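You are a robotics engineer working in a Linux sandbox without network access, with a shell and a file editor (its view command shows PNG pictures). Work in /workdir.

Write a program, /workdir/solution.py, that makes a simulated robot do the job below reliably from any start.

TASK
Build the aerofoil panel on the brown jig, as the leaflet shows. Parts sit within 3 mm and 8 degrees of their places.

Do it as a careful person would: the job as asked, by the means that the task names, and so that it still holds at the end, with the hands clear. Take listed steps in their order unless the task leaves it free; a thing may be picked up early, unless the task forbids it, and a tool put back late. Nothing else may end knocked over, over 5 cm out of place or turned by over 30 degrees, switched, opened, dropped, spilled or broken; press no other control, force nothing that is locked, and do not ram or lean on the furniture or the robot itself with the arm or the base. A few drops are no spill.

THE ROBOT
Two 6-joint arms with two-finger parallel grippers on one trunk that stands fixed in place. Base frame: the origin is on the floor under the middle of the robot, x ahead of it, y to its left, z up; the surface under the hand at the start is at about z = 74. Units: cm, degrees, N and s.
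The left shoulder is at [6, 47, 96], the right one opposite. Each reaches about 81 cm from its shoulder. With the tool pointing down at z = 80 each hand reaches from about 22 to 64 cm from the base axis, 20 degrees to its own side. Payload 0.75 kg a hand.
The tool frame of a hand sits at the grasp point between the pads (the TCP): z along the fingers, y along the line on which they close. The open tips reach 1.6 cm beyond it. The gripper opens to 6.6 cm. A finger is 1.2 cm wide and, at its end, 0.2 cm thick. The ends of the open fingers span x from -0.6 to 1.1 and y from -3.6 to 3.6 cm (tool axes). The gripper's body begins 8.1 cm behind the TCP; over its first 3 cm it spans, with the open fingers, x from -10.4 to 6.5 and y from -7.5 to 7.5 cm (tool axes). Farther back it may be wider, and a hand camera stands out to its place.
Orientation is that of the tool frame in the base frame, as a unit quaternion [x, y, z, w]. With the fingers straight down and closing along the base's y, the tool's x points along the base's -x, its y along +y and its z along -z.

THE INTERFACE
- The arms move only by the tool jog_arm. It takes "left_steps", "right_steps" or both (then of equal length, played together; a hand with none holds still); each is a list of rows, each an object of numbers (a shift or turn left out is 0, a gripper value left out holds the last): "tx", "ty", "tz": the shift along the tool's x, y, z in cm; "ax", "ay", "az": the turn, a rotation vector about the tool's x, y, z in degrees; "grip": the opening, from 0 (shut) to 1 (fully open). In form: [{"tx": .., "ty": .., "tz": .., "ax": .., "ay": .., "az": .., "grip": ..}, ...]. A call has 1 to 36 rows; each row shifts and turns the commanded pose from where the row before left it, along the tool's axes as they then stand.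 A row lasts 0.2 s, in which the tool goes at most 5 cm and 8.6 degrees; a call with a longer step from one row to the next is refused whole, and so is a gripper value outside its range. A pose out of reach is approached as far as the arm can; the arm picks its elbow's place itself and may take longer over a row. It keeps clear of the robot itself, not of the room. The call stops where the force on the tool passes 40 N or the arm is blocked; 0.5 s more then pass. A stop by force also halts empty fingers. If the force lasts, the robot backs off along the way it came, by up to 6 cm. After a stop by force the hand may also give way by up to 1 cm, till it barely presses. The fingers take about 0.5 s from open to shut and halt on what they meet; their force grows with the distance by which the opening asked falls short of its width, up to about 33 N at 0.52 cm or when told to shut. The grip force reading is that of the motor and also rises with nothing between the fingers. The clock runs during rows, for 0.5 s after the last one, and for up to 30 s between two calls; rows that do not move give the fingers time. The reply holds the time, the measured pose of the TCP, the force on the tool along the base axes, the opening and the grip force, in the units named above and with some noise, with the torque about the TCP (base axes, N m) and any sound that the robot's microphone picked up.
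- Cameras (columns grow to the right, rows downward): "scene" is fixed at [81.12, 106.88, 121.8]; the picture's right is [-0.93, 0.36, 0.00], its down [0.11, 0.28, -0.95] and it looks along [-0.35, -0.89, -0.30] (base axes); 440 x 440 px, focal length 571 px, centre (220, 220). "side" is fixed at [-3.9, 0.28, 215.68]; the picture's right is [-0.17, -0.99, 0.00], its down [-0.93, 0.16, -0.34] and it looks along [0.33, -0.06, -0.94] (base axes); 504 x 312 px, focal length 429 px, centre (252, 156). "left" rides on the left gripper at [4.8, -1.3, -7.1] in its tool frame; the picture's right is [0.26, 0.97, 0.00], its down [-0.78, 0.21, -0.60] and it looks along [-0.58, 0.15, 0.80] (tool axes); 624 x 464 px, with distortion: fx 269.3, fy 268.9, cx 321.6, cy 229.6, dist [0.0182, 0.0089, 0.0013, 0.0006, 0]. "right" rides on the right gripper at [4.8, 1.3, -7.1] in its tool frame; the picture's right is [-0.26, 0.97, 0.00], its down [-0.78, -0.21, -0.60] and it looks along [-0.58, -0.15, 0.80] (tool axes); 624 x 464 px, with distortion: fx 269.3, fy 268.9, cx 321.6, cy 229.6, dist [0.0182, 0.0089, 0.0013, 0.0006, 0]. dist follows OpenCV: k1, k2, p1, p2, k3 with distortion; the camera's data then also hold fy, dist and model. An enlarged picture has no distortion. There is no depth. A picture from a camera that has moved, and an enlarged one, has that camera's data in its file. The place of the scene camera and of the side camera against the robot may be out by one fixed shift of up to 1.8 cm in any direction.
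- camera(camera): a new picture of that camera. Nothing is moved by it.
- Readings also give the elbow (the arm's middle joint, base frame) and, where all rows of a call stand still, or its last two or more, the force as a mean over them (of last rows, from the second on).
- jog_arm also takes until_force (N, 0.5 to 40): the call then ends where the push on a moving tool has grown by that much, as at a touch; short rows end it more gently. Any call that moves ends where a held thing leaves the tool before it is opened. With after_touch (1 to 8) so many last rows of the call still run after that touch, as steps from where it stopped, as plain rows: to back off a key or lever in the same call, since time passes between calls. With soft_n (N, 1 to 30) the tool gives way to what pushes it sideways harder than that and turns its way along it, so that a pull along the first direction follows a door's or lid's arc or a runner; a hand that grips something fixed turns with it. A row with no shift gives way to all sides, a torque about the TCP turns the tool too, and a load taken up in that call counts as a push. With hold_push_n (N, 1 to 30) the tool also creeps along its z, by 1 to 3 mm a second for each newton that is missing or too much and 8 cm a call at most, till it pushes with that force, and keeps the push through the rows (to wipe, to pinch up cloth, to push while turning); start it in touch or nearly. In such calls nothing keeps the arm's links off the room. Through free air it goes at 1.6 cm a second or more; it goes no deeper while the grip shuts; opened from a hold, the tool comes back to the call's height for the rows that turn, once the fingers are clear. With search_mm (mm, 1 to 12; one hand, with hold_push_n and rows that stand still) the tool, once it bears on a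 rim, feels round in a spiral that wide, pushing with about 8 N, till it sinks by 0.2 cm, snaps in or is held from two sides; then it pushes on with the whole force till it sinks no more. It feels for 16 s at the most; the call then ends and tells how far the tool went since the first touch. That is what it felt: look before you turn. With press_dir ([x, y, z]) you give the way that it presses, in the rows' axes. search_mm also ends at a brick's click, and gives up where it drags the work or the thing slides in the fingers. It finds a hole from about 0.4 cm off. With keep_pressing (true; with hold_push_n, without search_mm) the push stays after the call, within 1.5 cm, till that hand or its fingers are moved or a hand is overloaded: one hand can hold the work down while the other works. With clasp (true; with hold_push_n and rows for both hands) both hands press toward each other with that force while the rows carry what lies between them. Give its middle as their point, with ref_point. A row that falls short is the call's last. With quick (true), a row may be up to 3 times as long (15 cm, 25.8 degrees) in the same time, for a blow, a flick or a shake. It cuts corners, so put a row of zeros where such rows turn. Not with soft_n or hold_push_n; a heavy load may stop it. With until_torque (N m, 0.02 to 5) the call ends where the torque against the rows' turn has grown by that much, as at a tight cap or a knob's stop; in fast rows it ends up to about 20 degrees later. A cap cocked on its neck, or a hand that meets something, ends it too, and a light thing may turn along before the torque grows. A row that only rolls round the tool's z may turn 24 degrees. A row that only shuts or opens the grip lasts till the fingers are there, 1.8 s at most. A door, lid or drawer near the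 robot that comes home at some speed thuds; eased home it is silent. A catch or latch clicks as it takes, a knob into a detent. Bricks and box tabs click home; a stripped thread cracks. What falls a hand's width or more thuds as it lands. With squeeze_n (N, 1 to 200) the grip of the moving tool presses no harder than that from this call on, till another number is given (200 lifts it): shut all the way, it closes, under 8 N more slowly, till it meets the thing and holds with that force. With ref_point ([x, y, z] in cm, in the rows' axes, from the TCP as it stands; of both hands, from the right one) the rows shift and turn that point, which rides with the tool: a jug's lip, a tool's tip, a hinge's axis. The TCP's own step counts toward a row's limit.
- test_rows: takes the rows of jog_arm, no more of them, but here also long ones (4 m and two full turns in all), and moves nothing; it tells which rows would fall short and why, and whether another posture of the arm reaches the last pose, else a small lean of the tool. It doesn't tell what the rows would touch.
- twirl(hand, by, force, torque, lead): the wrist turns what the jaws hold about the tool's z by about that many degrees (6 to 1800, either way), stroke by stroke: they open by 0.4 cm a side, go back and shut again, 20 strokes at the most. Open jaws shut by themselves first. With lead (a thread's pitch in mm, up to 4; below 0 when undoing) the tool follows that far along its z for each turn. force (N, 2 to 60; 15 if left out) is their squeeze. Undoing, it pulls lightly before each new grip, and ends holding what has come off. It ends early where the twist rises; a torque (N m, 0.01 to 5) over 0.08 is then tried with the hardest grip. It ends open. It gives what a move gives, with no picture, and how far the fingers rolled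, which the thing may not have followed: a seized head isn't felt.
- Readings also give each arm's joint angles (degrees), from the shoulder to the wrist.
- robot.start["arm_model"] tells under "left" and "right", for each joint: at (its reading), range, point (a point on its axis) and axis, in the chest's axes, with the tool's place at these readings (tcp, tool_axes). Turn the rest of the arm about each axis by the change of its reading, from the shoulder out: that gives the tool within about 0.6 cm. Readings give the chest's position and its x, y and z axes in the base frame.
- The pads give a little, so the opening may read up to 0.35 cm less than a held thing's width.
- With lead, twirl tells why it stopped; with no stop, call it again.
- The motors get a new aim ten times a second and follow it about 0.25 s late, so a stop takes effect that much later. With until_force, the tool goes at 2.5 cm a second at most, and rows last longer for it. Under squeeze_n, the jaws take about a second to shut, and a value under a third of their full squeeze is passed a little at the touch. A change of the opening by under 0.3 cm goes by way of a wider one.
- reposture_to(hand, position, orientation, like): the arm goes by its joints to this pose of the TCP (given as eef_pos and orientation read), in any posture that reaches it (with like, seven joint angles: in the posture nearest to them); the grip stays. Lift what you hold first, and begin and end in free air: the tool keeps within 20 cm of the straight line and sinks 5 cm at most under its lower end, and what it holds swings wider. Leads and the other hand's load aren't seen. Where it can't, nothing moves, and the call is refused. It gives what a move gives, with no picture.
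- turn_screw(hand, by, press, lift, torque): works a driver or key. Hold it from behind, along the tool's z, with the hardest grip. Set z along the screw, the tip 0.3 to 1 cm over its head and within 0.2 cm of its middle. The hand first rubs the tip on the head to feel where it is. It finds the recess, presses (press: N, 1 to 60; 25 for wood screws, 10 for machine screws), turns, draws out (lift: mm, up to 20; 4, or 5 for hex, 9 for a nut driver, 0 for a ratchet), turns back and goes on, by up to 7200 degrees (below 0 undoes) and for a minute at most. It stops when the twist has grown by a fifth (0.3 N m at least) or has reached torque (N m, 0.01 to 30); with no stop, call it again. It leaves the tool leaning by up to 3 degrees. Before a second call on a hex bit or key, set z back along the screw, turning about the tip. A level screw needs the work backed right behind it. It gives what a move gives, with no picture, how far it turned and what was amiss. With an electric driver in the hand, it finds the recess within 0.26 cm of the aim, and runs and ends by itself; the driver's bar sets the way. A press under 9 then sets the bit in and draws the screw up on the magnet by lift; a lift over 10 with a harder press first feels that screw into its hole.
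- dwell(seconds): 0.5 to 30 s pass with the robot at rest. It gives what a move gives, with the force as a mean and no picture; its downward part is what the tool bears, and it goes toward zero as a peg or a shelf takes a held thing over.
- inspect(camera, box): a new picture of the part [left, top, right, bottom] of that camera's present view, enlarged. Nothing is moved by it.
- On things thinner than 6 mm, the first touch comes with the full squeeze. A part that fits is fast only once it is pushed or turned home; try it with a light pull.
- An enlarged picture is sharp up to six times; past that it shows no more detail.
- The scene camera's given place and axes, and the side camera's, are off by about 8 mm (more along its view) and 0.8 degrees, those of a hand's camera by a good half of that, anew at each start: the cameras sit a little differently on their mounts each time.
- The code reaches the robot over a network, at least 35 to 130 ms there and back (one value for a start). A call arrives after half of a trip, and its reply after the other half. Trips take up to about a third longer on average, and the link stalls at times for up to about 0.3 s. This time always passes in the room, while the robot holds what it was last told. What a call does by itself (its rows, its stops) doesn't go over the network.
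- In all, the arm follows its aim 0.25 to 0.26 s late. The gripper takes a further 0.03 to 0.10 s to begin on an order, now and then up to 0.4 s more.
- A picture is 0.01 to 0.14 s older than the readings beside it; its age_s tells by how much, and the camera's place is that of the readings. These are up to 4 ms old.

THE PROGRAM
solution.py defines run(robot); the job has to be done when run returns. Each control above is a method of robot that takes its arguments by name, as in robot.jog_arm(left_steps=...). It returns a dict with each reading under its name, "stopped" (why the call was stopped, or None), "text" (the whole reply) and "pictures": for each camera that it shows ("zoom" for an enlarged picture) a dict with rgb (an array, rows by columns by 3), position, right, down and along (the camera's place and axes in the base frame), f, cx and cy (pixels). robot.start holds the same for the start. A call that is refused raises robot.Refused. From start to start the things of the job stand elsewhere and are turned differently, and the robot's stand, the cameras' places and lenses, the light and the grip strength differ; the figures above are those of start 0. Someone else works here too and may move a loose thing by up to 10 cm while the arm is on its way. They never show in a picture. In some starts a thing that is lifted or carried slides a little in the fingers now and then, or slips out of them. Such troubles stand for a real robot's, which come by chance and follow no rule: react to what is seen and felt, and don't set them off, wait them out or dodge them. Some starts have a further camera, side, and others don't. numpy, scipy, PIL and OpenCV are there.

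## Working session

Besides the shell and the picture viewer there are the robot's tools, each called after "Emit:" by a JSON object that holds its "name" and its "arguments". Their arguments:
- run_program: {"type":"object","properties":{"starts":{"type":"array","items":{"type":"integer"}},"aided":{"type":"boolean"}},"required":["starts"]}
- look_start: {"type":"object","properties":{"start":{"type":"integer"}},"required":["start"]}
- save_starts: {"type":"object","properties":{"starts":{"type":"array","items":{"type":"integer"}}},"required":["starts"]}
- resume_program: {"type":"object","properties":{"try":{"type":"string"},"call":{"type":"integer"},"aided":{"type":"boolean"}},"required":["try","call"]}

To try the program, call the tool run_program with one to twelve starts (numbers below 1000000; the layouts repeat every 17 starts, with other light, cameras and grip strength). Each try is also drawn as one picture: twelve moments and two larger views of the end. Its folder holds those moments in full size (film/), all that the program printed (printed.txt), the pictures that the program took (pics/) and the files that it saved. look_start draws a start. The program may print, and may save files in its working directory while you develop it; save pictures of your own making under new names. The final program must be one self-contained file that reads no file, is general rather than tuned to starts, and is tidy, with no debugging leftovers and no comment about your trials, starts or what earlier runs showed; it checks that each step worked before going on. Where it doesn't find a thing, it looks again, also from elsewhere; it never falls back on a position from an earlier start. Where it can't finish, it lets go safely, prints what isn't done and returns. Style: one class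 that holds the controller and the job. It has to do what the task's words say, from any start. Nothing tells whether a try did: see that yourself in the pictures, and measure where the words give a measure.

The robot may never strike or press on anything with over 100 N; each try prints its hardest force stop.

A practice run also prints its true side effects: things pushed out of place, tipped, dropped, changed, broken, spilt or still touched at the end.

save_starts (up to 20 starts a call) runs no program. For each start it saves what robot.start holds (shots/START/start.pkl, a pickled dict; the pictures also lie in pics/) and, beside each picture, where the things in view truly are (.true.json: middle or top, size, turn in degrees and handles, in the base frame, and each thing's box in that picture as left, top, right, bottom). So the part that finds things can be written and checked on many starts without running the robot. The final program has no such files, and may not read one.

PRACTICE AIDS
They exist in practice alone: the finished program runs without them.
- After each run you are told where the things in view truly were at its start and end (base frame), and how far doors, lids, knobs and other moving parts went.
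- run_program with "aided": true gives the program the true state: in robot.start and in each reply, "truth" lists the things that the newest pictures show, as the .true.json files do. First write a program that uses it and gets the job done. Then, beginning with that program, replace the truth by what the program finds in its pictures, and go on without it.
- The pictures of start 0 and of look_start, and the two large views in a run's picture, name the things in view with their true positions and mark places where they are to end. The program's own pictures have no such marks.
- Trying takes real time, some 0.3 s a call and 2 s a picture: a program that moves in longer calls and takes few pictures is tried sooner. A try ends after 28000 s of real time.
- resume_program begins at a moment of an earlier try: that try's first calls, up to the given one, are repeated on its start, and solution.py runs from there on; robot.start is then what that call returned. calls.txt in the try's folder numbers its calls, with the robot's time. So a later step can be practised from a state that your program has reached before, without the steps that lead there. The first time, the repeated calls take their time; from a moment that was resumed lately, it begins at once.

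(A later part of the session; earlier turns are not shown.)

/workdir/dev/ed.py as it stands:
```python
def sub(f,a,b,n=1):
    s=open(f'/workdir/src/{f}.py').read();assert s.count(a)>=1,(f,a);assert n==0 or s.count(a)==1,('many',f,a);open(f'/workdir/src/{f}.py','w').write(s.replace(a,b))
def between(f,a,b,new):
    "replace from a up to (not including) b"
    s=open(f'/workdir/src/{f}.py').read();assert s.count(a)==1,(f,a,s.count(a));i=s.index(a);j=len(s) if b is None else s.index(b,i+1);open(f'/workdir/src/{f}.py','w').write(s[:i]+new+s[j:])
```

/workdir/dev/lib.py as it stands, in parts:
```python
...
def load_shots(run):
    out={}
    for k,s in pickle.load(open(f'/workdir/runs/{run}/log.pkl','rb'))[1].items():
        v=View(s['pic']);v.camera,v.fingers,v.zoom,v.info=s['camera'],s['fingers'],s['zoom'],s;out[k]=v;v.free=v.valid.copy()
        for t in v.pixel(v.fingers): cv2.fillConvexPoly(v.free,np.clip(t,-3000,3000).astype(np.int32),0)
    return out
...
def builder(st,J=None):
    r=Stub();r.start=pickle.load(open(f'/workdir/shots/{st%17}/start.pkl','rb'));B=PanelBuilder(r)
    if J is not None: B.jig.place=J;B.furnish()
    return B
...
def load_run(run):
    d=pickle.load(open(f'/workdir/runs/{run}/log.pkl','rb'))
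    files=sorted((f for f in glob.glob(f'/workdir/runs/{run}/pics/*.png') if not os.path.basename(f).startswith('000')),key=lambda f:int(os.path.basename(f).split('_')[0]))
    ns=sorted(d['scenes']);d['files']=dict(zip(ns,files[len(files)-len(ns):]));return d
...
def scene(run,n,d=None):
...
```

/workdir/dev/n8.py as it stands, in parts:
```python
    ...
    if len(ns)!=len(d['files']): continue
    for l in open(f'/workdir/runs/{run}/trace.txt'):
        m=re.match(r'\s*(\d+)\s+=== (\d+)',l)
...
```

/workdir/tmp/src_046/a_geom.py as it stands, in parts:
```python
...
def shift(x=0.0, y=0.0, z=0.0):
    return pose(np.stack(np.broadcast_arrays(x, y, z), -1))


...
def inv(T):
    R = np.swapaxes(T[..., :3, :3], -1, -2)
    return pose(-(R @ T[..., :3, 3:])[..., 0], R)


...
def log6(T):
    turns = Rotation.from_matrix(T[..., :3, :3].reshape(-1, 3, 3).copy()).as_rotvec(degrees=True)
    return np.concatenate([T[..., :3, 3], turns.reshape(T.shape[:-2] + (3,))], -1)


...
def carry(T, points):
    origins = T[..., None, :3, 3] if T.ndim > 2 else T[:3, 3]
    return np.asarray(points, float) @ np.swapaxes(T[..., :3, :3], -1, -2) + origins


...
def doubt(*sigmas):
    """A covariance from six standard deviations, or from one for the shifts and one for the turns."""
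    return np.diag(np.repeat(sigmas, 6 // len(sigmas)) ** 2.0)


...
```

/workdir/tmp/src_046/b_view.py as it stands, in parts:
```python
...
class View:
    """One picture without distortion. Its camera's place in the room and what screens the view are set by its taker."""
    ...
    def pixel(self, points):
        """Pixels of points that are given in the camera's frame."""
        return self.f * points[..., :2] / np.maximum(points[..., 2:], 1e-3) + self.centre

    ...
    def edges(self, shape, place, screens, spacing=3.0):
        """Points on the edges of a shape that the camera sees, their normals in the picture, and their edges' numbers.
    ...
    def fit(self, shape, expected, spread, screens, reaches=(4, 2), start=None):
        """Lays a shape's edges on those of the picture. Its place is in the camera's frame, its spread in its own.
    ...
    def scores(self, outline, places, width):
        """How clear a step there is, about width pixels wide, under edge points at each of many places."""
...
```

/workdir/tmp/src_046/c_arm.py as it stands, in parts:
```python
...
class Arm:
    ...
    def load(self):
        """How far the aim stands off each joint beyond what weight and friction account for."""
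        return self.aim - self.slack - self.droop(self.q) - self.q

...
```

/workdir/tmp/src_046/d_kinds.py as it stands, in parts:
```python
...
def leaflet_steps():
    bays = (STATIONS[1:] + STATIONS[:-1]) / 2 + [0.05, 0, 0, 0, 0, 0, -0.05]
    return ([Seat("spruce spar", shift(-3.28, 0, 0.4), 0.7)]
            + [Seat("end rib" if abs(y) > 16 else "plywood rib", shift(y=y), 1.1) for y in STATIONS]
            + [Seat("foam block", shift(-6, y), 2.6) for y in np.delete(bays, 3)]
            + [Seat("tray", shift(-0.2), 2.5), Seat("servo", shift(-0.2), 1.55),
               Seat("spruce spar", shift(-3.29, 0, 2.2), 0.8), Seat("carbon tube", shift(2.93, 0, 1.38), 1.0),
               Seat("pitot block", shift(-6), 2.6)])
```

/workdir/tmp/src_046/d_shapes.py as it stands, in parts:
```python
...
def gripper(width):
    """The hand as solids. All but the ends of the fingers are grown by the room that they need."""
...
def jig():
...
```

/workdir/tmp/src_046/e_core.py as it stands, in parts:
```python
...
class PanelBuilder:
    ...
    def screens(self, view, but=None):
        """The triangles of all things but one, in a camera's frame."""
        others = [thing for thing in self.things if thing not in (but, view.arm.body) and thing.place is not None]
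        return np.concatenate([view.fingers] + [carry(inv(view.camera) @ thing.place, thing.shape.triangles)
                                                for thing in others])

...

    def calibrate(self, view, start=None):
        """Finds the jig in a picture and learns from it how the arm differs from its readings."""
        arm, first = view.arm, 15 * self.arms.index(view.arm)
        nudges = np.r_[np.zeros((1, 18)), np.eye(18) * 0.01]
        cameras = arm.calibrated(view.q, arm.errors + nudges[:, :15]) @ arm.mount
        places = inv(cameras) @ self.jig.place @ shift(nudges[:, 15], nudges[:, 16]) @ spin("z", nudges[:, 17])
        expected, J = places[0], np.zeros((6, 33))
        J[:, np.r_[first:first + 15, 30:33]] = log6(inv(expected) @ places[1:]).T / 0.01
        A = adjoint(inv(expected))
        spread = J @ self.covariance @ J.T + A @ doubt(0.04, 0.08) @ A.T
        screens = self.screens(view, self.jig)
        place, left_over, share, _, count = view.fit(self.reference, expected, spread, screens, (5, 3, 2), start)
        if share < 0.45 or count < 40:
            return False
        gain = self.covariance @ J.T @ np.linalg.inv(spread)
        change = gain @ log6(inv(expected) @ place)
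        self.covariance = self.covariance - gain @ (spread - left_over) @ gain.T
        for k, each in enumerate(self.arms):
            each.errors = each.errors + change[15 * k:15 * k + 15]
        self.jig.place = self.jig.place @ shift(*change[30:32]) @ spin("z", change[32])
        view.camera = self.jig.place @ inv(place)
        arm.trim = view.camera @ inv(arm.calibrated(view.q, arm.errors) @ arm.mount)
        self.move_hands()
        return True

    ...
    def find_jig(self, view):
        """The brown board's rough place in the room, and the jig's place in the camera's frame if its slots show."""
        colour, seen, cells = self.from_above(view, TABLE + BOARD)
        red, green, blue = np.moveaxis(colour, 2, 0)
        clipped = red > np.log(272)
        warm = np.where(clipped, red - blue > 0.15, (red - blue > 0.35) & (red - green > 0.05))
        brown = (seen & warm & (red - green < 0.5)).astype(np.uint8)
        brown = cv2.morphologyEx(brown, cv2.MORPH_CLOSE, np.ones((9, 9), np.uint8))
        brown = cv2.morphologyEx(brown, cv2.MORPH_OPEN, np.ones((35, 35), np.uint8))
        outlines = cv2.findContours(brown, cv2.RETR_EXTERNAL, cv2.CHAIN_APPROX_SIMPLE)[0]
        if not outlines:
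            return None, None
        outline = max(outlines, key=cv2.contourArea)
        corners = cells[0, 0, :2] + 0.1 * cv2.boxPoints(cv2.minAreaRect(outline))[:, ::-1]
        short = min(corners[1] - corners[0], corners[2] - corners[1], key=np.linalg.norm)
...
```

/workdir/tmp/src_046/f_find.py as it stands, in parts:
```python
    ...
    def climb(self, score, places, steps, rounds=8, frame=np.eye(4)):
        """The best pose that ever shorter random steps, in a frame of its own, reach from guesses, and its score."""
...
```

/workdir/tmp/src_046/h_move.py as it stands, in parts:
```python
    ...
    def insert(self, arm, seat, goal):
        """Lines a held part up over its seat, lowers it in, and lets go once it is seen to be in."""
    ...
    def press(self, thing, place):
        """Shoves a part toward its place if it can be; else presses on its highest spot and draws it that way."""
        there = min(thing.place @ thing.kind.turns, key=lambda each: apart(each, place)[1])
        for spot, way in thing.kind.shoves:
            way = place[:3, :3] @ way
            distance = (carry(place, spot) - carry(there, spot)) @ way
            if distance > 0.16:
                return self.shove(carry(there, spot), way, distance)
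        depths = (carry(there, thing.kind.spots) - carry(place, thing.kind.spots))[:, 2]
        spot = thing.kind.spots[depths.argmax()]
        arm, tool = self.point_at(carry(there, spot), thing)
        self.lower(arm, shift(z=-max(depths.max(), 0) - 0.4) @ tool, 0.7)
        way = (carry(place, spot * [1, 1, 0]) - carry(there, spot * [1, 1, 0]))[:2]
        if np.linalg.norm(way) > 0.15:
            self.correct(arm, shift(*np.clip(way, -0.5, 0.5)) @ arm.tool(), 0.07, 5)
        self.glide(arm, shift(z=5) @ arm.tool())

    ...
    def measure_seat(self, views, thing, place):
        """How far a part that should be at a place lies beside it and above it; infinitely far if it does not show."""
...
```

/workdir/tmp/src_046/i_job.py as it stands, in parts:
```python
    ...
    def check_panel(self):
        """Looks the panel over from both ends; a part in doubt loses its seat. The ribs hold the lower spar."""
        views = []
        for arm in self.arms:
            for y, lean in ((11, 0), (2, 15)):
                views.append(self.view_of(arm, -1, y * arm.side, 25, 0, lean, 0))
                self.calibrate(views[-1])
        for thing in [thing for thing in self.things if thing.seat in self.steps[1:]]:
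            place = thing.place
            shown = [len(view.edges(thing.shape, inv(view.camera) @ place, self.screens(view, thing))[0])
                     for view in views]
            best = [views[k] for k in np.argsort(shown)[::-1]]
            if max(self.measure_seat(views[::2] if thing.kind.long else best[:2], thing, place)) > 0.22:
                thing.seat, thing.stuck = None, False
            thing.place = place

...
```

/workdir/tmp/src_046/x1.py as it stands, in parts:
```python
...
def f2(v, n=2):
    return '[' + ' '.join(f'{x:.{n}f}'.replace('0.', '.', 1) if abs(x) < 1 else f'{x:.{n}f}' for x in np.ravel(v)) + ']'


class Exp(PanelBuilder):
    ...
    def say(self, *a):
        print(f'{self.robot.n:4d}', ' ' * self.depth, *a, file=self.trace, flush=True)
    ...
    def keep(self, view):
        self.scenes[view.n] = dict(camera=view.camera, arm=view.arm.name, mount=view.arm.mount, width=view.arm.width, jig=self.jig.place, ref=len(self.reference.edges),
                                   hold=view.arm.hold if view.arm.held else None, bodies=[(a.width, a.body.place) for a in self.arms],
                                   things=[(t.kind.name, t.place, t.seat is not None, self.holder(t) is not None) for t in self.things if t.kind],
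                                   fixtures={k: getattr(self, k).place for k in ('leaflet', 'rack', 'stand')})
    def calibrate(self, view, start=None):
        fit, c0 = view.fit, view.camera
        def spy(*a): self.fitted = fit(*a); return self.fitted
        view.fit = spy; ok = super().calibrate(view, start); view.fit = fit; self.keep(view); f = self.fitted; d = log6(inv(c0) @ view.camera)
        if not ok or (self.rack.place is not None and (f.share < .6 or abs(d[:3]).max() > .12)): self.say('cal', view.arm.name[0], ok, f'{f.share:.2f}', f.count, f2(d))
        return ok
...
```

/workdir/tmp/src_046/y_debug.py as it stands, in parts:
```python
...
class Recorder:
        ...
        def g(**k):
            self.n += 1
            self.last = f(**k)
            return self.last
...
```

View /workdir/tmp/m.png

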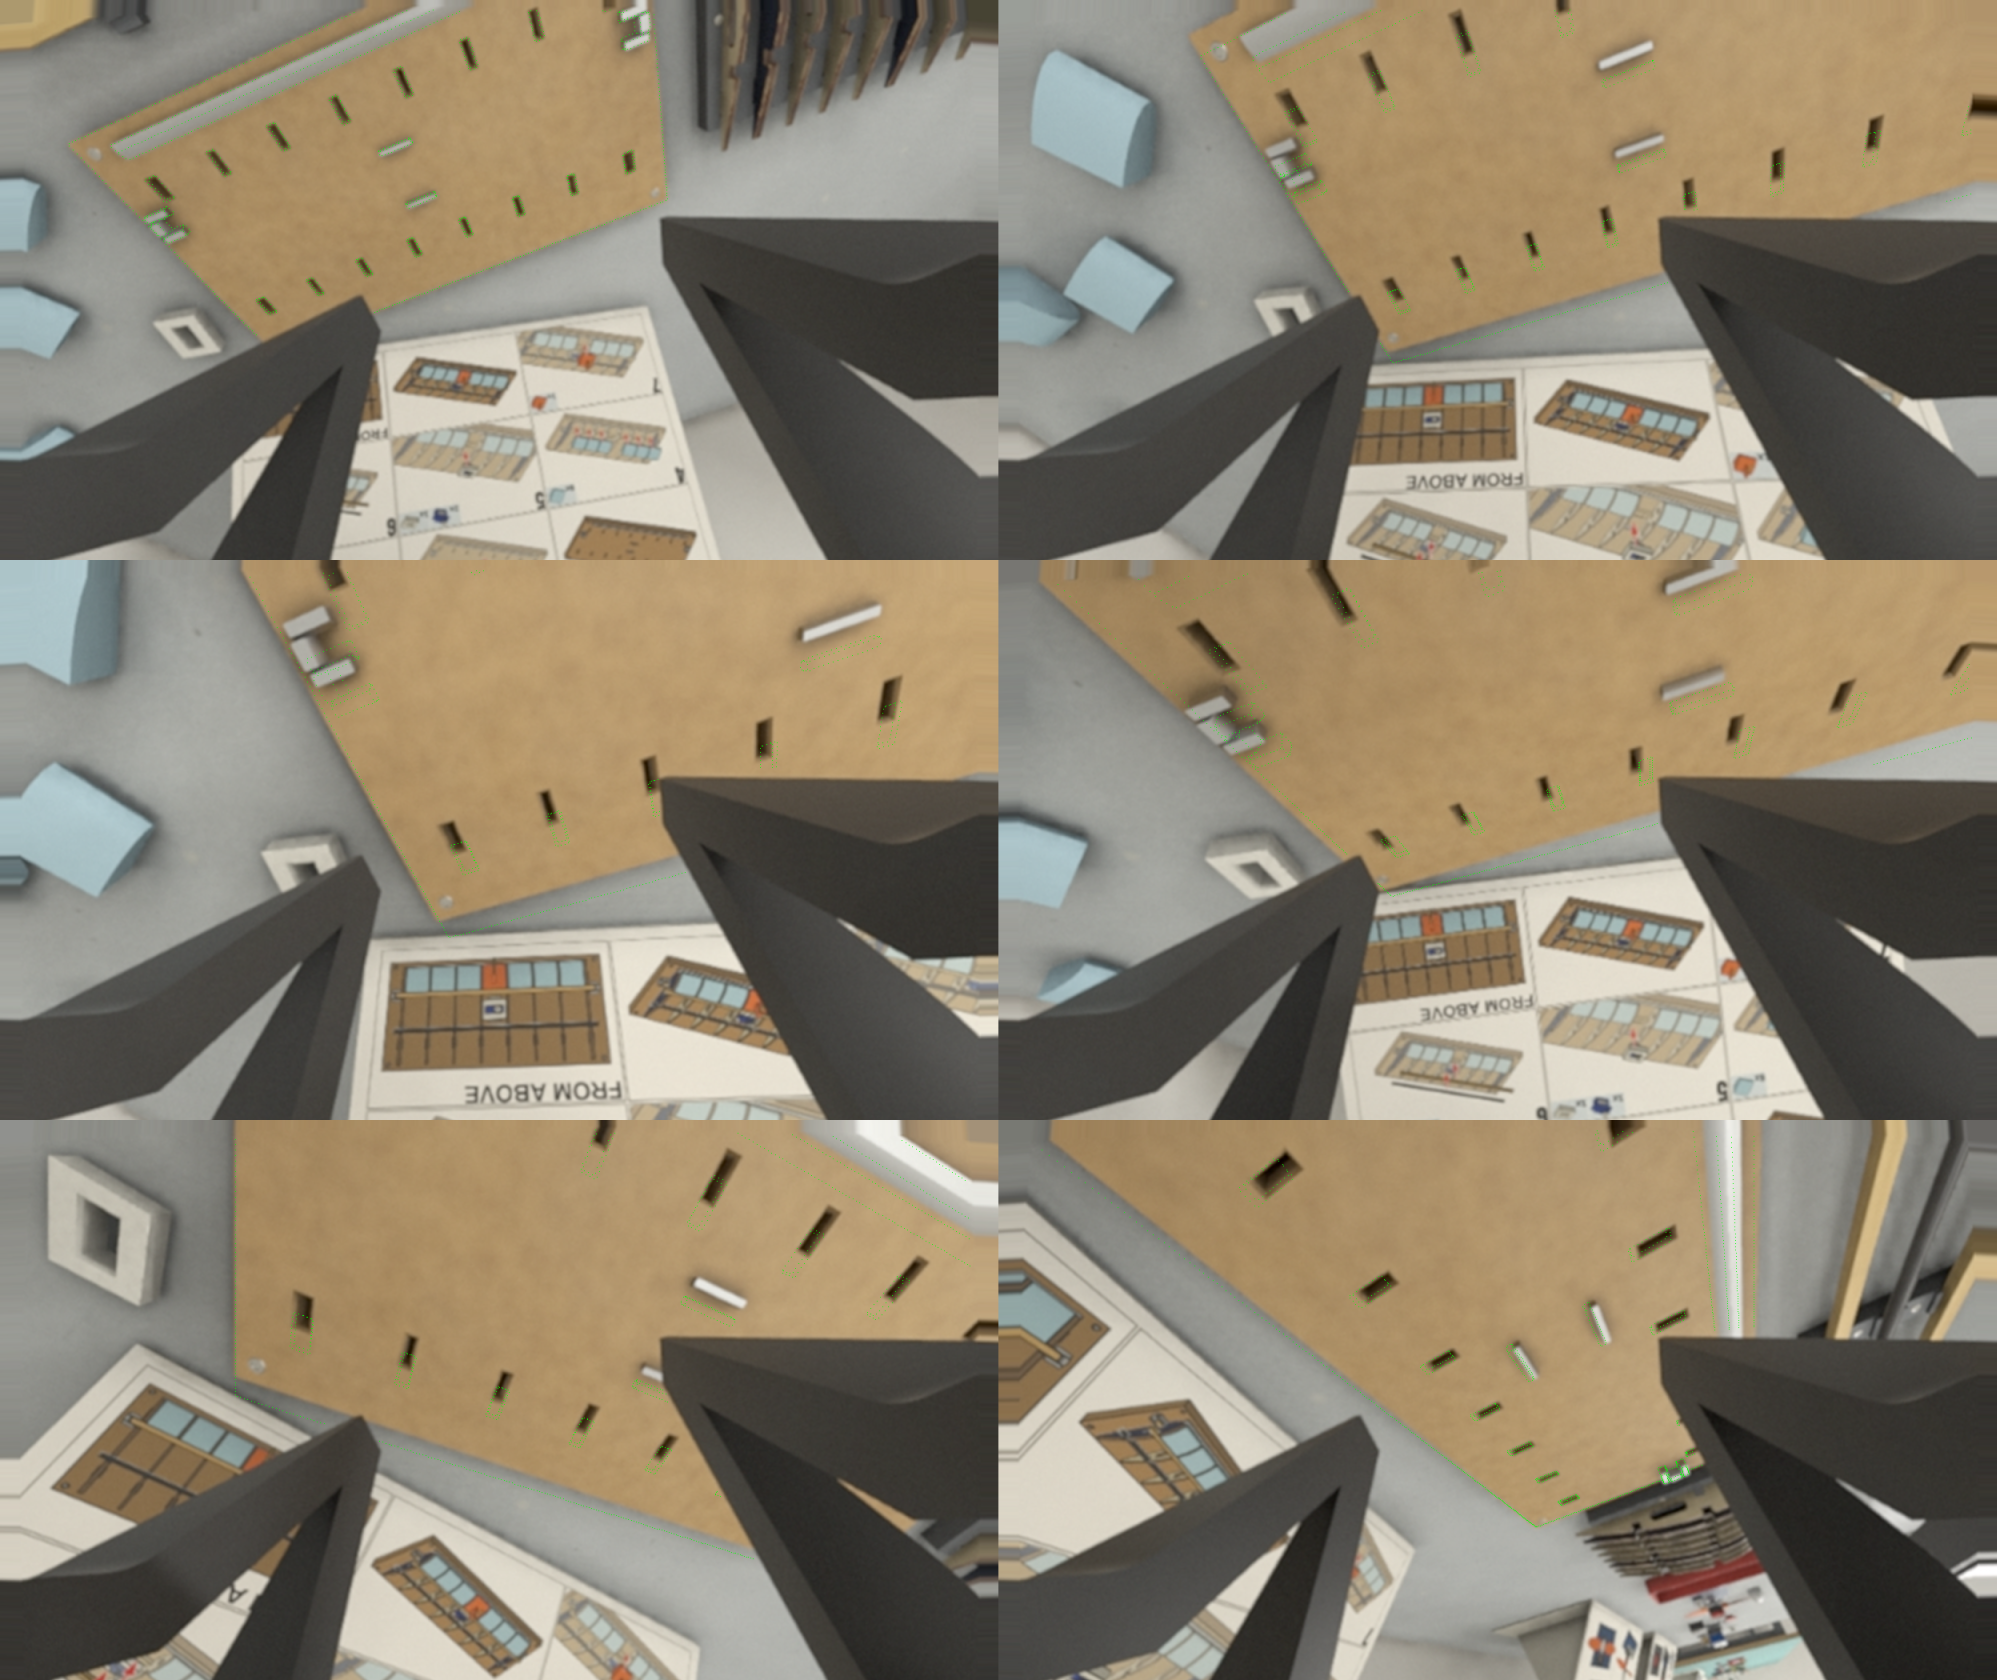

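```bash
cd /workdir/dev && nproc && cat > r2.py <<'E'
from lib import *
from multiprocessing import Pool
def wide(B,v,expected,spread,screens,size):
    outline=v.edges(B.reference,expected,screens,6)
    if len(outline[0])<8: return None
    guesses=expected@shift(*B.random.normal(size=(3,2000))*size)
    steps=[.15,.15,.15,.1,.1,.1]
    start,_=B.climb(lambda p:v.scores(outline,p,1.5),guesses,steps,3)
    return v.fit(B.reference,expected,spread+doubt(.3,.2),screens,(5,3,2),start)
def job(run):
    cv2.setNumThreads(1)
    d=load_run(run);out=[]
    cal={int(l.split()[0]):l.split()[3:6] for l in open(f'/workdir/runs/{run}/trace.txt') if l.split()[1]=='cal'}
    for n,c in cal.items():
        if n not in d['scenes'] or float(c[1])>.62: continue
        B,v=scene(run,n,d);e=inv(v.camera)@B.jig.place;scr=B.screens(v,B.jig);sp=doubt(.05,.1)
        f=v.fit(B.reference,e,sp,scr,(5,3,2));t=time.time();g=wide(B,v,e,sp,scr,.5)
        if g: out.append((n,c[0],f.share,f.count,g.share,g.count,np.linalg.norm(log6(inv(f.place)@g.place)[:3]),time.time()-t))
    return run,out
runs=[os.path.basename(r) for a in sys.argv[1:] for r in sorted(glob.glob(f'/workdir/runs/{a}*')) if os.path.exists(r+'/log.pkl')]
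with Pool(4) as p:
    for run,out in p.imap(job,runs):
        big=[o for o in out if o[4]>o[2]+.08]
        print(run,len(out),'t %.2f'%np.mean([o[-1] for o in out] or [0]),len(big),' '.join(f'{o[0]}{o[1][0]}:{o[2]:.2f}>{o[4]:.2f}/{o[6]:.2f}' for o in big[:14]),flush=True)
E
OMP_NUM_THREADS=1 OPENBLAS_NUM_THREADS=1 timeout 550 python r2.py 047 043
```

```text
2
047_start330 0 t 0.00 0 
047_start331 3 t 1.03 1 795T:0.66>0.86/0.11
047_start332 144 t 0.15 140 7F:0.35>0.80/0.63 9F:0.35>0.82/0.94 11F:0.27>0.82/0.60 13F:0.30>0.78/0.65 19F:0.28>0.82/0.46 121T:0.46>0.91/0.46 123T:0.49>0.84/0.40 129T:0.51>0.80/0.38 131T:0.48>0.78/0.37 133T:0.50>0.80/0.39 135T:0.47>0.87/0.39 137T:0.53>0.88/0.38 148T:0.53>0.87/0.40 150T:0.54>0.79/0.35
047_start333 1 t 0.89 0 
047_start334 0 t 0.00 0 
047_start335 1 t 0.82 0 
047_start336 0 t 0.00 0 
047_start337 1 t 1.07 0 
047_start338 0 t 0.00 0 
047_start339 0 t 0.00 0 
047_start340 0 t 0.00 0 
047_start341 0 t 0.00 0 
043_start121 0 t 0.00 0 
043_start122 1 t 1.16 0 
043_start123 2 t 0.86 0 
043_start124 7 t 0.55 5 7F:0.35>0.82/0.61 9F:0.27>0.81/1.04 11F:0.19>0.83/0.64 13F:0.37>0.86/0.70 385F:0.42>0.82/0.30
043_start125 0 t 0.00 0 
043_start126 0 t 0.00 0 
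043_start127 0 t 0.00 0 
043_start128 9 t 0.56 4 7F:0.38>0.79/0.57 9F:0.32>0.81/0.78 11F:0.26>0.81/0.57 13F:0.34>0.84/0.51
043_start129 2 t 1.02 0 
043_start130 1 t 1.01 1 640F:0.45>0.72/0.34
043_start131 0 t 0.00 0 
043_start209 28 t 0.11 25 13F:0.36>0.92/0.63 15F:0.44>0.90/0.67 125T:0.56>0.95/0.46 131T:0.56>0.91/0.42 133T:0.52>0.91/0.43 143T:0.60>0.95/0.41 149T:0.54>0.90/0.44 151T:0.54>0.90/0.42 154T:0.57>0.87/0.41 159T:0.56>0.89/0.45 170T:0.55>0.88/0.42 172T:0.52>0.92/0.43 177T:0.56>0.90/0.42 183T:0.60>0.89/0.48
```

```bash
cd /workdir && python - <<'E'
import sys; sys.path.insert(0,'dev')
from ed import sub
sub('d_kinds','shift(-3.29, 0, 2.2)','shift(-3.21, 0, 2.2)')
sub('i_job','''            if max(self.measure_seat(views[::2] if thing.kind.long else best[:2], thing, place)) > 0.22:
''','''            beside, over = self.measure_seat(views[::2] if thing.kind.long else best[:2], thing, place)
            if beside > (0.16 if thing.kind.shoves else 0.22) or over > 0.22:
''')
sub('h_move','if distance > 0.16:','if distance > 0.13:')
sub('e_core','''    def calibrate(self, view, start=None):
''','''    def fit_jig(self, view, expected, spread, start):
        """The jig's fit in a picture; if that is poor, a wider search may give a better one."""
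        screens = self.screens(view, self.jig)
        fit = view.fit(self.reference, expected, spread, screens, (5, 3, 2), start)
        if fit.share < 0.7 and fit.count > 10:
            outline = view.edges(self.reference, expected, screens, 6)
            guesses = expected @ shift(*self.random.normal(0, 0.5, (3, 2000)))
            start, _ = self.climb(lambda places: view.scores(outline, places, 1.5), guesses, [0.15] * 3 + [0.1] * 3, 3)
            other = view.fit(self.reference, expected, spread, screens, (5, 3, 2), start)
            if other.share > fit.share + 0.12:
                return other
        return fit

    def calibrate(self, view, start=None):
''')
sub('e_core','''        screens = self.screens(view, self.jig)
        place, left_over, share, _, count = view.fit(self.reference, expected, spread, screens, (5, 3, 2), start)
''','''        place, left_over, share, _, count = self.fit_jig(view, expected, spread, start)
''')
sub('e_core','''        red, green, blue = np.moveaxis(colour, 2, 0)
        clipped = red > np.log(272)
        warm = np.where(clipped, red - blue > 0.15, (red - blue > 0.35) & (red - green > 0.05))
''','''        clipped, grey = colour[..., 0] > np.log(272), np.median(np.log(view.tone[view.free > 0]), 0)
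        red, green, blue = np.moveaxis(colour - grey, 2, 0)
        warm = np.where(clipped, red - blue > 0.15, (red - blue > 0.3) & (red - green > 0.05))
''')
sub('x1','''        fit, c0 = view.fit, view.camera
        def spy(*a): self.fitted = fit(*a); return self.fitted
        view.fit = spy; ok = super().calibrate(view, start); view.fit = fit; self.keep(view); f = self.fitted; d = log6(inv(c0) @ view.camera)
''','''        fit, c0, fits = view.fit, view.camera, []
        def spy(*a): fits.append(fit(*a)); return fits[-1]
        view.fit = spy; ok = super().calibrate(view, start); view.fit = fit; self.keep(view); f = fits[0]; d = log6(inv(c0) @ view.camera)
        if len(fits) > 1 and fits[1].share > f.share + .12: self.say('WIDE', f'{f.share:.2f} {fits[1].share:.2f}', f2(d)); f = fits[1]; self.out += ' W'
''')
E
cat dev/ed.py; cd dev && cat > r3.py <<'E'
from lib import *
from multiprocessing import Pool
def job(run):
    cv2.setNumThreads(1)
    d=load_run(run);out=[];S=[]
    for n in sorted(d['scenes'])[1::2]:
        if d['scenes'][n]['jig'] is None: continue
        B,v=scene(run,n,d);e=inv(v.camera)@B.jig.place;scr=B.screens(v,B.jig);sp=doubt(.05,.1)
        if np.linalg.norm(e[:3,3])>32: continue
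        f=v.fit(B.reference,e,sp,scr,(5,3,2))
        if f.count<40: continue
        S.append(f.share)
        if f.share<.7:
            g=B.fit_jig(v,e,sp,None)
            if g.share>f.share: out.append((n,f.share,g.share,np.linalg.norm(log6(inv(f.place)@g.place)[:3])))
    return run,out,np.array(S)
runs=[os.path.basename(r) for a in sys.argv[1:] for r in sorted(glob.glob(f'/workdir/runs/{a}*')) if os.path.exists(r+'/log.pkl')]
with Pool(2) as p:
    for run,out,S in p.imap(job,runs):
        if len(S): print(run,len(S),np.percentile(S,[2,10,50]).round(2),(S<.7).sum(),len(out),' '.join(f'{o[0]}:{o[1]:.2f}>{o[2]:.2f}/{o[3]:.2f}' for o in out[:10]),flush=True)
E
OMP_NUM_THREADS=1 OPENBLAS_NUM_THREADS=1 timeout 570 python r3.py 047
```

```text
def sub(f,a,b,n=1):
    s=open(f'/workdir/src/{f}.py').read();assert s.count(a)>=1,(f,a);assert n==0 or s.count(a)==1,('many',f,a);open(f'/workdir/src/{f}.py','w').write(s.replace(a,b))
def between(f,a,b,new):
    "replace from a up to (not including) b"
    s=open(f'/workdir/src/{f}.py').read();assert s.count(a)==1,(f,a,s.count(a));i=s.index(a);j=len(s) if b is None else s.index(b,i+1);open(f'/workdir/src/{f}.py','w').write(s[:i]+new+s[j:])
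047_start330 74 [0.67 0.75 0.81] 2 0 
047_start331 76 [0.6  0.66 0.78] 15 1 795:0.66>0.83/0.11
047_start332 149 [0.4  0.51 0.59] 92 77 7:0.35>0.76/0.61 11:0.27>0.51/0.59 19:0.28>0.73/0.46 123:0.49>0.79/0.30 131:0.48>0.79/0.30 135:0.47>0.82/0.30 148:0.53>0.84/0.30 152:0.50>0.79/0.30 156:0.51>0.90/0.31 165:0.54>0.85/0.31
047_start333 76 [0.68 0.71 0.81] 4 0 
047_start334 71 [0.69 0.71 0.8 ] 3 0 
047_start335 72 [0.71 0.75 0.84] 1 0 
047_start336 77 [0.67 0.7  0.79] 8 0 
047_start337 73 [0.58 0.69 0.81] 10 1 333:0.34>0.61/0.66
047_start338 74 [0.7  0.73 0.82] 1 0 
047_start339 4 [0.88 0.89 0.91] 0 0 
047_start340 72 [0.77 0.79 0.83] 0 0 
047_start341 75 [0.67 0.7  0.81] 6 0 
```

```bash
cd /workdir && python - <<'E'
import sys; sys.path.insert(0,'dev')
from ed import sub,between
between('e_core','    def fit_jig(','    def calibrate(','''    def fit_jig(self, view, expected, spread, start):
        """The jig's fit in a picture, and the spread that it allowed for: a wider one if that fits much better."""
        screens, wider = self.screens(view, self.jig), spread + doubt(0.3, 0.2)
        fit = view.fit(self.reference, expected, spread, screens, (5, 3, 2), start)
        if fit.share < 0.7 and fit.count > 10:
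            outline = view.edges(self.reference, expected, screens, 6)
            guesses = expected @ shift(*self.random.normal(0, 0.5, (3, 2000)))
            start, _ = self.climb(lambda places: view.scores(outline, places, 1.5), guesses, [0.15] * 3 + [0.1] * 3, 3)
            other = view.fit(self.reference, expected, wider, screens, (5, 3, 2), start)
            if other.share > fit.share + 0.12:
                return other, wider
        return fit, spread

''')
sub('e_core','''        place, left_over, share, _, count = self.fit_jig(view, expected, spread, start)
''','''        (place, left_over, share, _, count), spread = self.fit_jig(view, expected, spread, start)
''')
E
cd dev; cat > r4.py <<'E'
from lib import *
rng=np.random.default_rng(0);tot=np.zeros((4,2),int)
for r in sorted(glob.glob('/workdir/runs/0[34]*_start*')):
    if not any(os.path.basename(r).startswith(a) for a in ('031','033','037','043','044','046','047')): continue
    try: st=int(r.split('start')[1])
    except: continue
    B=builder(st)
    for arm in B.arms:
        fs=sorted(glob.glob(r+f'/pics/*_{arm.name}.png'),key=lambda f:int(f.split('/')[-1].split('_')[0]))
        fs=[f for f in fs if int(f.split('/')[-1].split('_')[0])<45][1:2]
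        for f in fs:
            pic=json.load(open(f[:-3]+'json'));rgb=np.array(Image.open(f).convert('RGB')).astype(float);o=''
            for k,g in enumerate(([1,1,1],[.88,1,1.08],[1.1,1,.88],[.6,.6,.6])):
                pic['rgb']=np.clip(rgb*g,0,255);v=View(pic);v.free=v.valid.copy()
                for t in v.pixel(carry(inv(arm.mount),gripper(6.6).triangles)): cv2.fillConvexPoly(v.free,np.clip(t,-3000,3000).astype(np.int32),0)
                a,b=B.find_jig(v);tot[k]+=[b is not None,1];o+='+' if b is not None else 'r' if a is not None else '-'
            if o!='++++': print(os.path.basename(r),os.path.basename(f),o,flush=True)
print(tot)
E
timeout 570 python r4.py
```

```text
031_start100 006_right.png rrrr
031_start101 006_right.png +++r
031_start102 006_right.png rrrr
031_start102 027_left.png +++r
031_start103 006_right.png +++r
031_start103 027_left.png +++r
031_start104 006_right.png rrrr
031_start105 006_right.png +++r
031_start106 006_right.png rr--
031_start107 006_right.png r+rr
031_start108 006_right.png +++r
031_start11 006_right.png +++r
031_start2 006_right.png rrrr
031_start6 006_right.png rrr-
031_start6 027_left.png +++r
033_start200 006_right.png rrrr
033_start201 006_right.png ++rr
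033_start201 027_left.png rrrr
033_start202 006_right.png rrrr
033_start203 006_right.png rrr-
033_start204 006_right.png rrrr
033_start204 027_left.png +++r
033_start205 006_right.png rrr-
033_start206 006_right.png rrrr
033_start207 006_right.png rrrr
033_start208 006_right.png rrrr
033_start208 027_left.png +++r
033_start209 006_right.png rrrr
033_start209 027_left.png +r+r
033_start210 006_right.png rrr-
037_start1001 006_right.png rrrr
037_start1001 029_left.png +++r
037_start1024 006_right.png rr+r
037_start1024 027_left.png rrrr
037_start1028 006_right.png r+rr
037_start1033 006_right.png rrrr
037_start1039 006_right.png rrrr
037_start1043 006_right.png +++r
037_start1047 006_right.png +++r
037_start1048 006_right.png rrrr
037_start1050 006_right.png rrrr
037_start1054 006_right.png rrrr
037_start209 006_right.png rrrr
037_start209 027_left.png +r+r
043_start121 006_right.png rrrr
043_start122 006_right.png rrrr
043_start123 006_right.png ++rr
043_start124 006_right.png rrrr
043_start125 006_right.png +++r
043_start125 027_left.png +++r
043_start126 006_right.png rrrr
043_start127 006_right.png rrr-
043_start128 006_right.png +++r
043_start129 006_right.png +++r
043_start130 006_right.png +++r
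043_start131 006_right.png rrrr
043_start131 029_left.png +++r
043_start209 006_right.png rrrr
043_start209 027_left.png +r+r
044_start306 006_right.png rrrr
044_start307 006_right.png +++r
044_start308 006_right.png rrrr
044_start308 029_left.png +++r
044_start309 006_right.png ++rr
044_start310 006_right.png rrrr
044_start310 027_left.png ++rr
044_start311 006_right.png rrrr
044_start312 006_right.png rrrr
044_start312 027_left.png +++r
044_start313 006_right.png rrrr
044_start314 006_right.png rrrr
044_start315 006_right.png +++r
044_start316 006_right.png +++r
044_start317 006_right.png rrrr
046_start318 006_right.png rrrr
046_start318 029_left.png +++r
046_start319 006_right.png rrrr
046_start319 030_left.png +++r
046_start320 006_right.png rrrr
046_start321 006_right.png rrrr
046_start321 027_left.png +++r
046_start322 006_right.png rrrr
046_start323 006_right.png +++r
046_start324 006_right.png rrrr
046_start324 027_left.png +++r
046_start325 006_right.png rrrr
046_start326 006_right.png +++r
046_start327 006_right.png rrrr
046_start328 006_right.png r+rr
046_start329 006_right.png ++rr
046_start329 027_left.png ++rr
047_start330 006_right.png rrrr
047_start331 006_right.png rrrr
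047_start332 006_right.png rrr-
047_start333 006_right.png rrrr
047_start334 006_right.png rrrr
047_start335 006_right.png rrrr
047_start336 006_right.png rrrr
047_start336 029_left.png ++rr
047_start337 006_right.png +++r
047_start338 006_right.png rrrr
047_start338 029_left.png rrrr
047_start339 006_right.png ++rr
047_start340 006_right.png rrrr
047_start340 027_left.png +++r
047_start341 006_right.png rrr-
047_start341 027_left.png +++r
[[104 167]
 [104 167]
 [ 97 167]
 [ 60 167]]
```

Emit:
{"name": "save_starts", "arguments": {"starts": [420,421,422,423,424,425,426,427,428,429,430,431,432,433,434,435,436,437,438,439]}}

```text
shots/420: start.pkl, pics/000_scene.true.json, pics/000_right.true.json, pics/000_left.true.json, pics/000_side.true.json
shots/421: start.pkl, pics/000_scene.true.json, pics/000_right.true.json, pics/000_left.true.json, pics/000_side.true.json
shots/422: start.pkl, pics/000_scene.true.json, pics/000_right.true.json, pics/000_left.true.json, pics/000_side.true.json
shots/423: start.pkl, pics/000_scene.true.json, pics/000_right.true.json, pics/000_left.true.json, pics/000_side.true.json
shots/424: start.pkl, pics/000_scene.true.json, pics/000_right.true.json, pics/000_left.true.json, pics/000_side.true.json
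shots/425: start.pkl, pics/000_scene.true.json, pics/000_right.true.json, pics/000_left.true.json, pics/000_side.true.json
shots/426: start.pkl, pics/000_scene.true.json, pics/000_right.true.json, pics/000_left.true.json, pics/000_side.true.json
shots/427: start.pkl, pics/000_scene.true.json, pics/000_right.true.json, pics/000_left.true.json, pics/000_side.true.json
shots/428: start.pkl, pics/000_scene.true.json, pics/000_right.true.json, pics/000_left.true.json, pics/000_side.true.json
shots/429: start.pkl, pics/000_scene.true.json, pics/000_right.true.json, pics/000_left.true.json, pics/000_side.true.json
shots/430: start.pkl, pics/000_scene.true.json, pics/000_right.true.json, pics/000_left.true.json, pics/000_side.true.json
shots/431: start.pkl, pics/000_scene.true.json, pics/000_right.true.json, pics/000_left.true.json, pics/000_side.true.json
shots/432: start.pkl, pics/000_scene.true.json, pics/000_right.true.json, pics/000_left.true.json, pics/000_side.true.json
shots/433: start.pkl, pics/000_scene.true.json, pics/000_right.true.json, pics/000_left.true.json, pics/000_side.true.json
shots/434: start.pkl, pics/000_scene.true.json, pics/000_right.true.json, pics/000_left.true.json, pics/000_side.true.json
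shots/435: start.pkl, pics/000_scene.true.json, pics/000_right.true.json, pics/000_left.true.json, pics/000_side.true.json
shots/436: start.pkl, pics/000_scene.true.json, pics/000_right.true.json, pics/000_left.true.json, pics/000_side.true.json
shots/437: start.pkl, pics/000_scene.true.json, pics/000_right.true.json, pics/000_left.true.json, pics/000_side.true.json
shots/438: start.pkl, pics/000_scene.true.json, pics/000_right.true.json, pics/000_left.true.json, pics/000_side.true.json
shots/439: start.pkl, pics/000_scene.true.json, pics/000_right.true.json, pics/000_left.true.json, pics/000_side.true.json
```

Emit:
{"name": "save_starts", "arguments": {"starts": [440,441,442,443,444,445,446,447,448,449,450,451,452,453,454,455,456,457,458,459]}}

```text
shots/440: start.pkl, pics/000_scene.true.json, pics/000_right.true.json, pics/000_left.true.json, pics/000_side.true.json
shots/441: start.pkl, pics/000_scene.true.json, pics/000_right.true.json, pics/000_left.true.json, pics/000_side.true.json
shots/442: start.pkl, pics/000_scene.true.json, pics/000_right.true.json, pics/000_left.true.json, pics/000_side.true.json
shots/443: start.pkl, pics/000_scene.true.json, pics/000_right.true.json, pics/000_left.true.json, pics/000_side.true.json
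shots/444: start.pkl, pics/000_scene.true.json, pics/000_right.true.json, pics/000_left.true.json, pics/000_side.true.json
shots/445: start.pkl, pics/000_scene.true.json, pics/000_right.true.json, pics/000_left.true.json, pics/000_side.true.json
shots/446: start.pkl, pics/000_scene.true.json, pics/000_right.true.json, pics/000_left.true.json, pics/000_side.true.json
shots/447: start.pkl, pics/000_scene.true.json, pics/000_right.true.json, pics/000_left.true.json, pics/000_side.true.json
shots/448: start.pkl, pics/000_scene.true.json, pics/000_right.true.json, pics/000_left.true.json, pics/000_side.true.json
shots/449: start.pkl, pics/000_scene.true.json, pics/000_right.true.json, pics/000_left.true.json, pics/000_side.true.json
shots/450: start.pkl, pics/000_scene.true.json, pics/000_right.true.json, pics/000_left.true.json, pics/000_side.true.json
shots/451: start.pkl, pics/000_scene.true.json, pics/000_right.true.json, pics/000_left.true.json, pics/000_side.true.json
shots/452: start.pkl, pics/000_scene.true.json, pics/000_right.true.json, pics/000_left.true.json, pics/000_side.true.json
shots/453: start.pkl, pics/000_scene.true.json, pics/000_right.true.json, pics/000_left.true.json, pics/000_side.true.json
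shots/454: start.pkl, pics/000_scene.true.json, pics/000_right.true.json, pics/000_left.true.json, pics/000_side.true.json
shots/455: start.pkl, pics/000_scene.true.json, pics/000_right.true.json, pics/000_left.true.json, pics/000_side.true.json
shots/456: start.pkl, pics/000_scene.true.json, pics/000_right.true.json, pics/000_left.true.json, pics/000_side.true.json
shots/457: start.pkl, pics/000_scene.true.json, pics/000_right.true.json, pics/000_left.true.json, pics/000_side.true.json
shots/458: start.pkl, pics/000_scene.true.json, pics/000_right.true.json, pics/000_left.true.json, pics/000_side.true.json
shots/459: start.pkl, pics/000_scene.true.json, pics/000_right.true.json, pics/000_left.true.json, pics/000_side.true.json
```

Emit:
{"name": "save_starts", "arguments": {"starts": [460,461,462,463,464,465,466,467,468,469,470,471,472,473,474,475,476,477,478,479]}}

```text
shots/460: start.pkl, pics/000_scene.true.json, pics/000_right.true.json, pics/000_left.true.json, pics/000_side.true.json
shots/461: start.pkl, pics/000_scene.true.json, pics/000_right.true.json, pics/000_left.true.json, pics/000_side.true.json
shots/462: start.pkl, pics/000_scene.true.json, pics/000_right.true.json, pics/000_left.true.json, pics/000_side.true.json
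shots/463: start.pkl, pics/000_scene.true.json, pics/000_right.true.json, pics/000_left.true.json, pics/000_side.true.json
shots/464: start.pkl, pics/000_scene.true.json, pics/000_right.true.json, pics/000_left.true.json, pics/000_side.true.json
shots/465: start.pkl, pics/000_scene.true.json, pics/000_right.true.json, pics/000_left.true.json, pics/000_side.true.json
shots/466: start.pkl, pics/000_scene.true.json, pics/000_right.true.json, pics/000_left.true.json, pics/000_side.true.json
shots/467: start.pkl, pics/000_scene.true.json, pics/000_right.true.json, pics/000_left.true.json, pics/000_side.true.json
shots/468: start.pkl, pics/000_scene.true.json, pics/000_right.true.json, pics/000_left.true.json, pics/000_side.true.json
shots/469: start.pkl, pics/000_scene.true.json, pics/000_right.true.json, pics/000_left.true.json, pics/000_side.true.json
shots/470: start.pkl, pics/000_scene.true.json, pics/000_right.true.json, pics/000_left.true.json, pics/000_side.true.json
shots/471: start.pkl, pics/000_scene.true.json, pics/000_right.true.json, pics/000_left.true.json, pics/000_side.true.json
shots/472: start.pkl, pics/000_scene.true.json, pics/000_right.true.json, pics/000_left.true.json, pics/000_side.true.json
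shots/473: start.pkl, pics/000_scene.true.json, pics/000_right.true.json, pics/000_left.true.json, pics/000_side.true.json
shots/474: start.pkl, pics/000_scene.true.json, pics/000_right.true.json, pics/000_left.true.json, pics/000_side.true.json
shots/475: start.pkl, pics/000_scene.true.json, pics/000_right.true.json, pics/000_left.true.json, pics/000_side.true.json
shots/476: start.pkl, pics/000_scene.true.json, pics/000_right.true.json, pics/000_left.true.json, pics/000_side.true.json
shots/477: start.pkl, pics/000_scene.true.json, pics/000_right.true.json, pics/000_left.true.json, pics/000_side.true.json
shots/478: start.pkl, pics/000_scene.true.json, pics/000_right.true.json, pics/000_left.true.json, pics/000_side.true.json
shots/479: start.pkl, pics/000_scene.true.json, pics/000_right.true.json, pics/000_left.true.json, pics/000_side.true.json
```

Emit:
{"name": "save_starts", "arguments": {"starts": [480,481,482,483,484,485,486,487,488,489,490,491,492,493,494,495,496,497,498,499]}}

```text
shots/480: start.pkl, pics/000_scene.true.json, pics/000_right.true.json, pics/000_left.true.json, pics/000_side.true.json
shots/481: start.pkl, pics/000_scene.true.json, pics/000_right.true.json, pics/000_left.true.json, pics/000_side.true.json
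shots/482: start.pkl, pics/000_scene.true.json, pics/000_right.true.json, pics/000_left.true.json, pics/000_side.true.json
shots/483: start.pkl, pics/000_scene.true.json, pics/000_right.true.json, pics/000_left.true.json, pics/000_side.true.json
shots/484: start.pkl, pics/000_scene.true.json, pics/000_right.true.json, pics/000_left.true.json, pics/000_side.true.json
shots/485: start.pkl, pics/000_scene.true.json, pics/000_right.true.json, pics/000_left.true.json, pics/000_side.true.json
shots/486: start.pkl, pics/000_scene.true.json, pics/000_right.true.json, pics/000_left.true.json, pics/000_side.true.json
shots/487: start.pkl, pics/000_scene.true.json, pics/000_right.true.json, pics/000_left.true.json, pics/000_side.true.json
shots/488: start.pkl, pics/000_scene.true.json, pics/000_right.true.json, pics/000_left.true.json, pics/000_side.true.json
shots/489: start.pkl, pics/000_scene.true.json, pics/000_right.true.json, pics/000_left.true.json, pics/000_side.true.json
shots/490: start.pkl, pics/000_scene.true.json, pics/000_right.true.json, pics/000_left.true.json, pics/000_side.true.json
shots/491: start.pkl, pics/000_scene.true.json, pics/000_right.true.json, pics/000_left.true.json, pics/000_side.true.json
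shots/492: start.pkl, pics/000_scene.true.json, pics/000_right.true.json, pics/000_left.true.json, pics/000_side.true.json
shots/493: start.pkl, pics/000_scene.true.json, pics/000_right.true.json, pics/000_left.true.json, pics/000_side.true.json
shots/494: start.pkl, pics/000_scene.true.json, pics/000_right.true.json, pics/000_left.true.json, pics/000_side.true.json
shots/495: start.pkl, pics/000_scene.true.json, pics/000_right.true.json, pics/000_left.true.json, pics/000_side.true.json
shots/496: start.pkl, pics/000_scene.true.json, pics/000_right.true.json, pics/000_left.true.json, pics/000_side.true.json
shots/497: start.pkl, pics/000_scene.true.json, pics/000_right.true.json, pics/000_left.true.json, pics/000_side.true.json
shots/498: start.pkl, pics/000_scene.true.json, pics/000_right.true.json, pics/000_left.true.json, pics/000_side.true.json
shots/499: start.pkl, pics/000_scene.true.json, pics/000_right.true.json, pics/000_left.true.json, pics/000_side.true.json
```

Emit:
{"name": "save_starts", "arguments": {"starts": [500,501,502,503,504,505,506,507,508,509,510,511,512,513,514,515,516,517,518,519]}}

```text
shots/500: start.pkl, pics/000_scene.true.json, pics/000_right.true.json, pics/000_left.true.json, pics/000_side.true.json
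shots/501: start.pkl, pics/000_scene.true.json, pics/000_right.true.json, pics/000_left.true.json, pics/000_side.true.json
shots/502: start.pkl, pics/000_scene.true.json, pics/000_right.true.json, pics/000_left.true.json, pics/000_side.true.json
shots/503: start.pkl, pics/000_scene.true.json, pics/000_right.true.json, pics/000_left.true.json, pics/000_side.true.json
shots/504: start.pkl, pics/000_scene.true.json, pics/000_right.true.json, pics/000_left.true.json, pics/000_side.true.json
shots/505: start.pkl, pics/000_scene.true.json, pics/000_right.true.json, pics/000_left.true.json, pics/000_side.true.json
shots/506: start.pkl, pics/000_scene.true.json, pics/000_right.true.json, pics/000_left.true.json, pics/000_side.true.json
shots/507: start.pkl, pics/000_scene.true.json, pics/000_right.true.json, pics/000_left.true.json, pics/000_side.true.json
shots/508: start.pkl, pics/000_scene.true.json, pics/000_right.true.json, pics/000_left.true.json, pics/000_side.true.json
shots/509: start.pkl, pics/000_scene.true.json, pics/000_right.true.json, pics/000_left.true.json, pics/000_side.true.json
shots/510: start.pkl, pics/000_scene.true.json, pics/000_right.true.json, pics/000_left.true.json, pics/000_side.true.json
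shots/511: start.pkl, pics/000_scene.true.json, pics/000_right.true.json, pics/000_left.true.json, pics/000_side.true.json
shots/512: start.pkl, pics/000_scene.true.json, pics/000_right.true.json, pics/000_left.true.json, pics/000_side.true.json
shots/513: start.pkl, pics/000_scene.true.json, pics/000_right.true.json, pics/000_left.true.json, pics/000_side.true.json
shots/514: start.pkl, pics/000_scene.true.json, pics/000_right.true.json, pics/000_left.true.json, pics/000_side.true.json
shots/515: start.pkl, pics/000_scene.true.json, pics/000_right.true.json, pics/000_left.true.json, pics/000_side.true.json
shots/516: start.pkl, pics/000_scene.true.json, pics/000_right.true.json, pics/000_left.true.json, pics/000_side.true.json
shots/517: start.pkl, pics/000_scene.true.json, pics/000_right.true.json, pics/000_left.true.json, pics/000_side.true.json
shots/518: start.pkl, pics/000_scene.true.json, pics/000_right.true.json, pics/000_left.true.json, pics/000_side.true.json
shots/519: start.pkl, pics/000_scene.true.json, pics/000_right.true.json, pics/000_left.true.json, pics/000_side.true.json
```

Emit:
{"name": "save_starts", "arguments": {"starts": [520,521,522,523,524,525,526,527,528,529,530,531,532,533,534,535,536,537,538,539]}}

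```text
shots/520: start.pkl, pics/000_scene.true.json, pics/000_right.true.json, pics/000_left.true.json, pics/000_side.true.json
shots/521: start.pkl, pics/000_scene.true.json, pics/000_right.true.json, pics/000_left.true.json, pics/000_side.true.json
shots/522: start.pkl, pics/000_scene.true.json, pics/000_right.true.json, pics/000_left.true.json, pics/000_side.true.json
shots/523: start.pkl, pics/000_scene.true.json, pics/000_right.true.json, pics/000_left.true.json, pics/000_side.true.json
shots/524: start.pkl, pics/000_scene.true.json, pics/000_right.true.json, pics/000_left.true.json, pics/000_side.true.json
shots/525: start.pkl, pics/000_scene.true.json, pics/000_right.true.json, pics/000_left.true.json, pics/000_side.true.json
shots/526: start.pkl, pics/000_scene.true.json, pics/000_right.true.json, pics/000_left.true.json, pics/000_side.true.json
shots/527: start.pkl, pics/000_scene.true.json, pics/000_right.true.json, pics/000_left.true.json, pics/000_side.true.json
shots/528: start.pkl, pics/000_scene.true.json, pics/000_right.true.json, pics/000_left.true.json, pics/000_side.true.json
shots/529: start.pkl, pics/000_scene.true.json, pics/000_right.true.json, pics/000_left.true.json, pics/000_side.true.json
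shots/530: start.pkl, pics/000_scene.true.json, pics/000_right.true.json, pics/000_left.true.json, pics/000_side.true.json
shots/531: start.pkl, pics/000_scene.true.json, pics/000_right.true.json, pics/000_left.true.json, pics/000_side.true.json
shots/532: start.pkl, pics/000_scene.true.json, pics/000_right.true.json, pics/000_left.true.json, pics/000_side.true.json
shots/533: start.pkl, pics/000_scene.true.json, pics/000_right.true.json, pics/000_left.true.json, pics/000_side.true.json
shots/534: start.pkl, pics/000_scene.true.json, pics/000_right.true.json, pics/000_left.true.json, pics/000_side.true.json
shots/535: start.pkl, pics/000_scene.true.json, pics/000_right.true.json, pics/000_left.true.json, pics/000_side.true.json
shots/536: start.pkl, pics/000_scene.true.json, pics/000_right.true.json, pics/000_left.true.json, pics/000_side.true.json
shots/537: start.pkl, pics/000_scene.true.json, pics/000_right.true.json, pics/000_left.true.json, pics/000_side.true.json
shots/538: start.pkl, pics/000_scene.true.json, pics/000_right.true.json, pics/000_left.true.json, pics/000_side.true.json
shots/539: start.pkl, pics/000_scene.true.json, pics/000_right.true.json, pics/000_left.true.json, pics/000_side.true.json
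```

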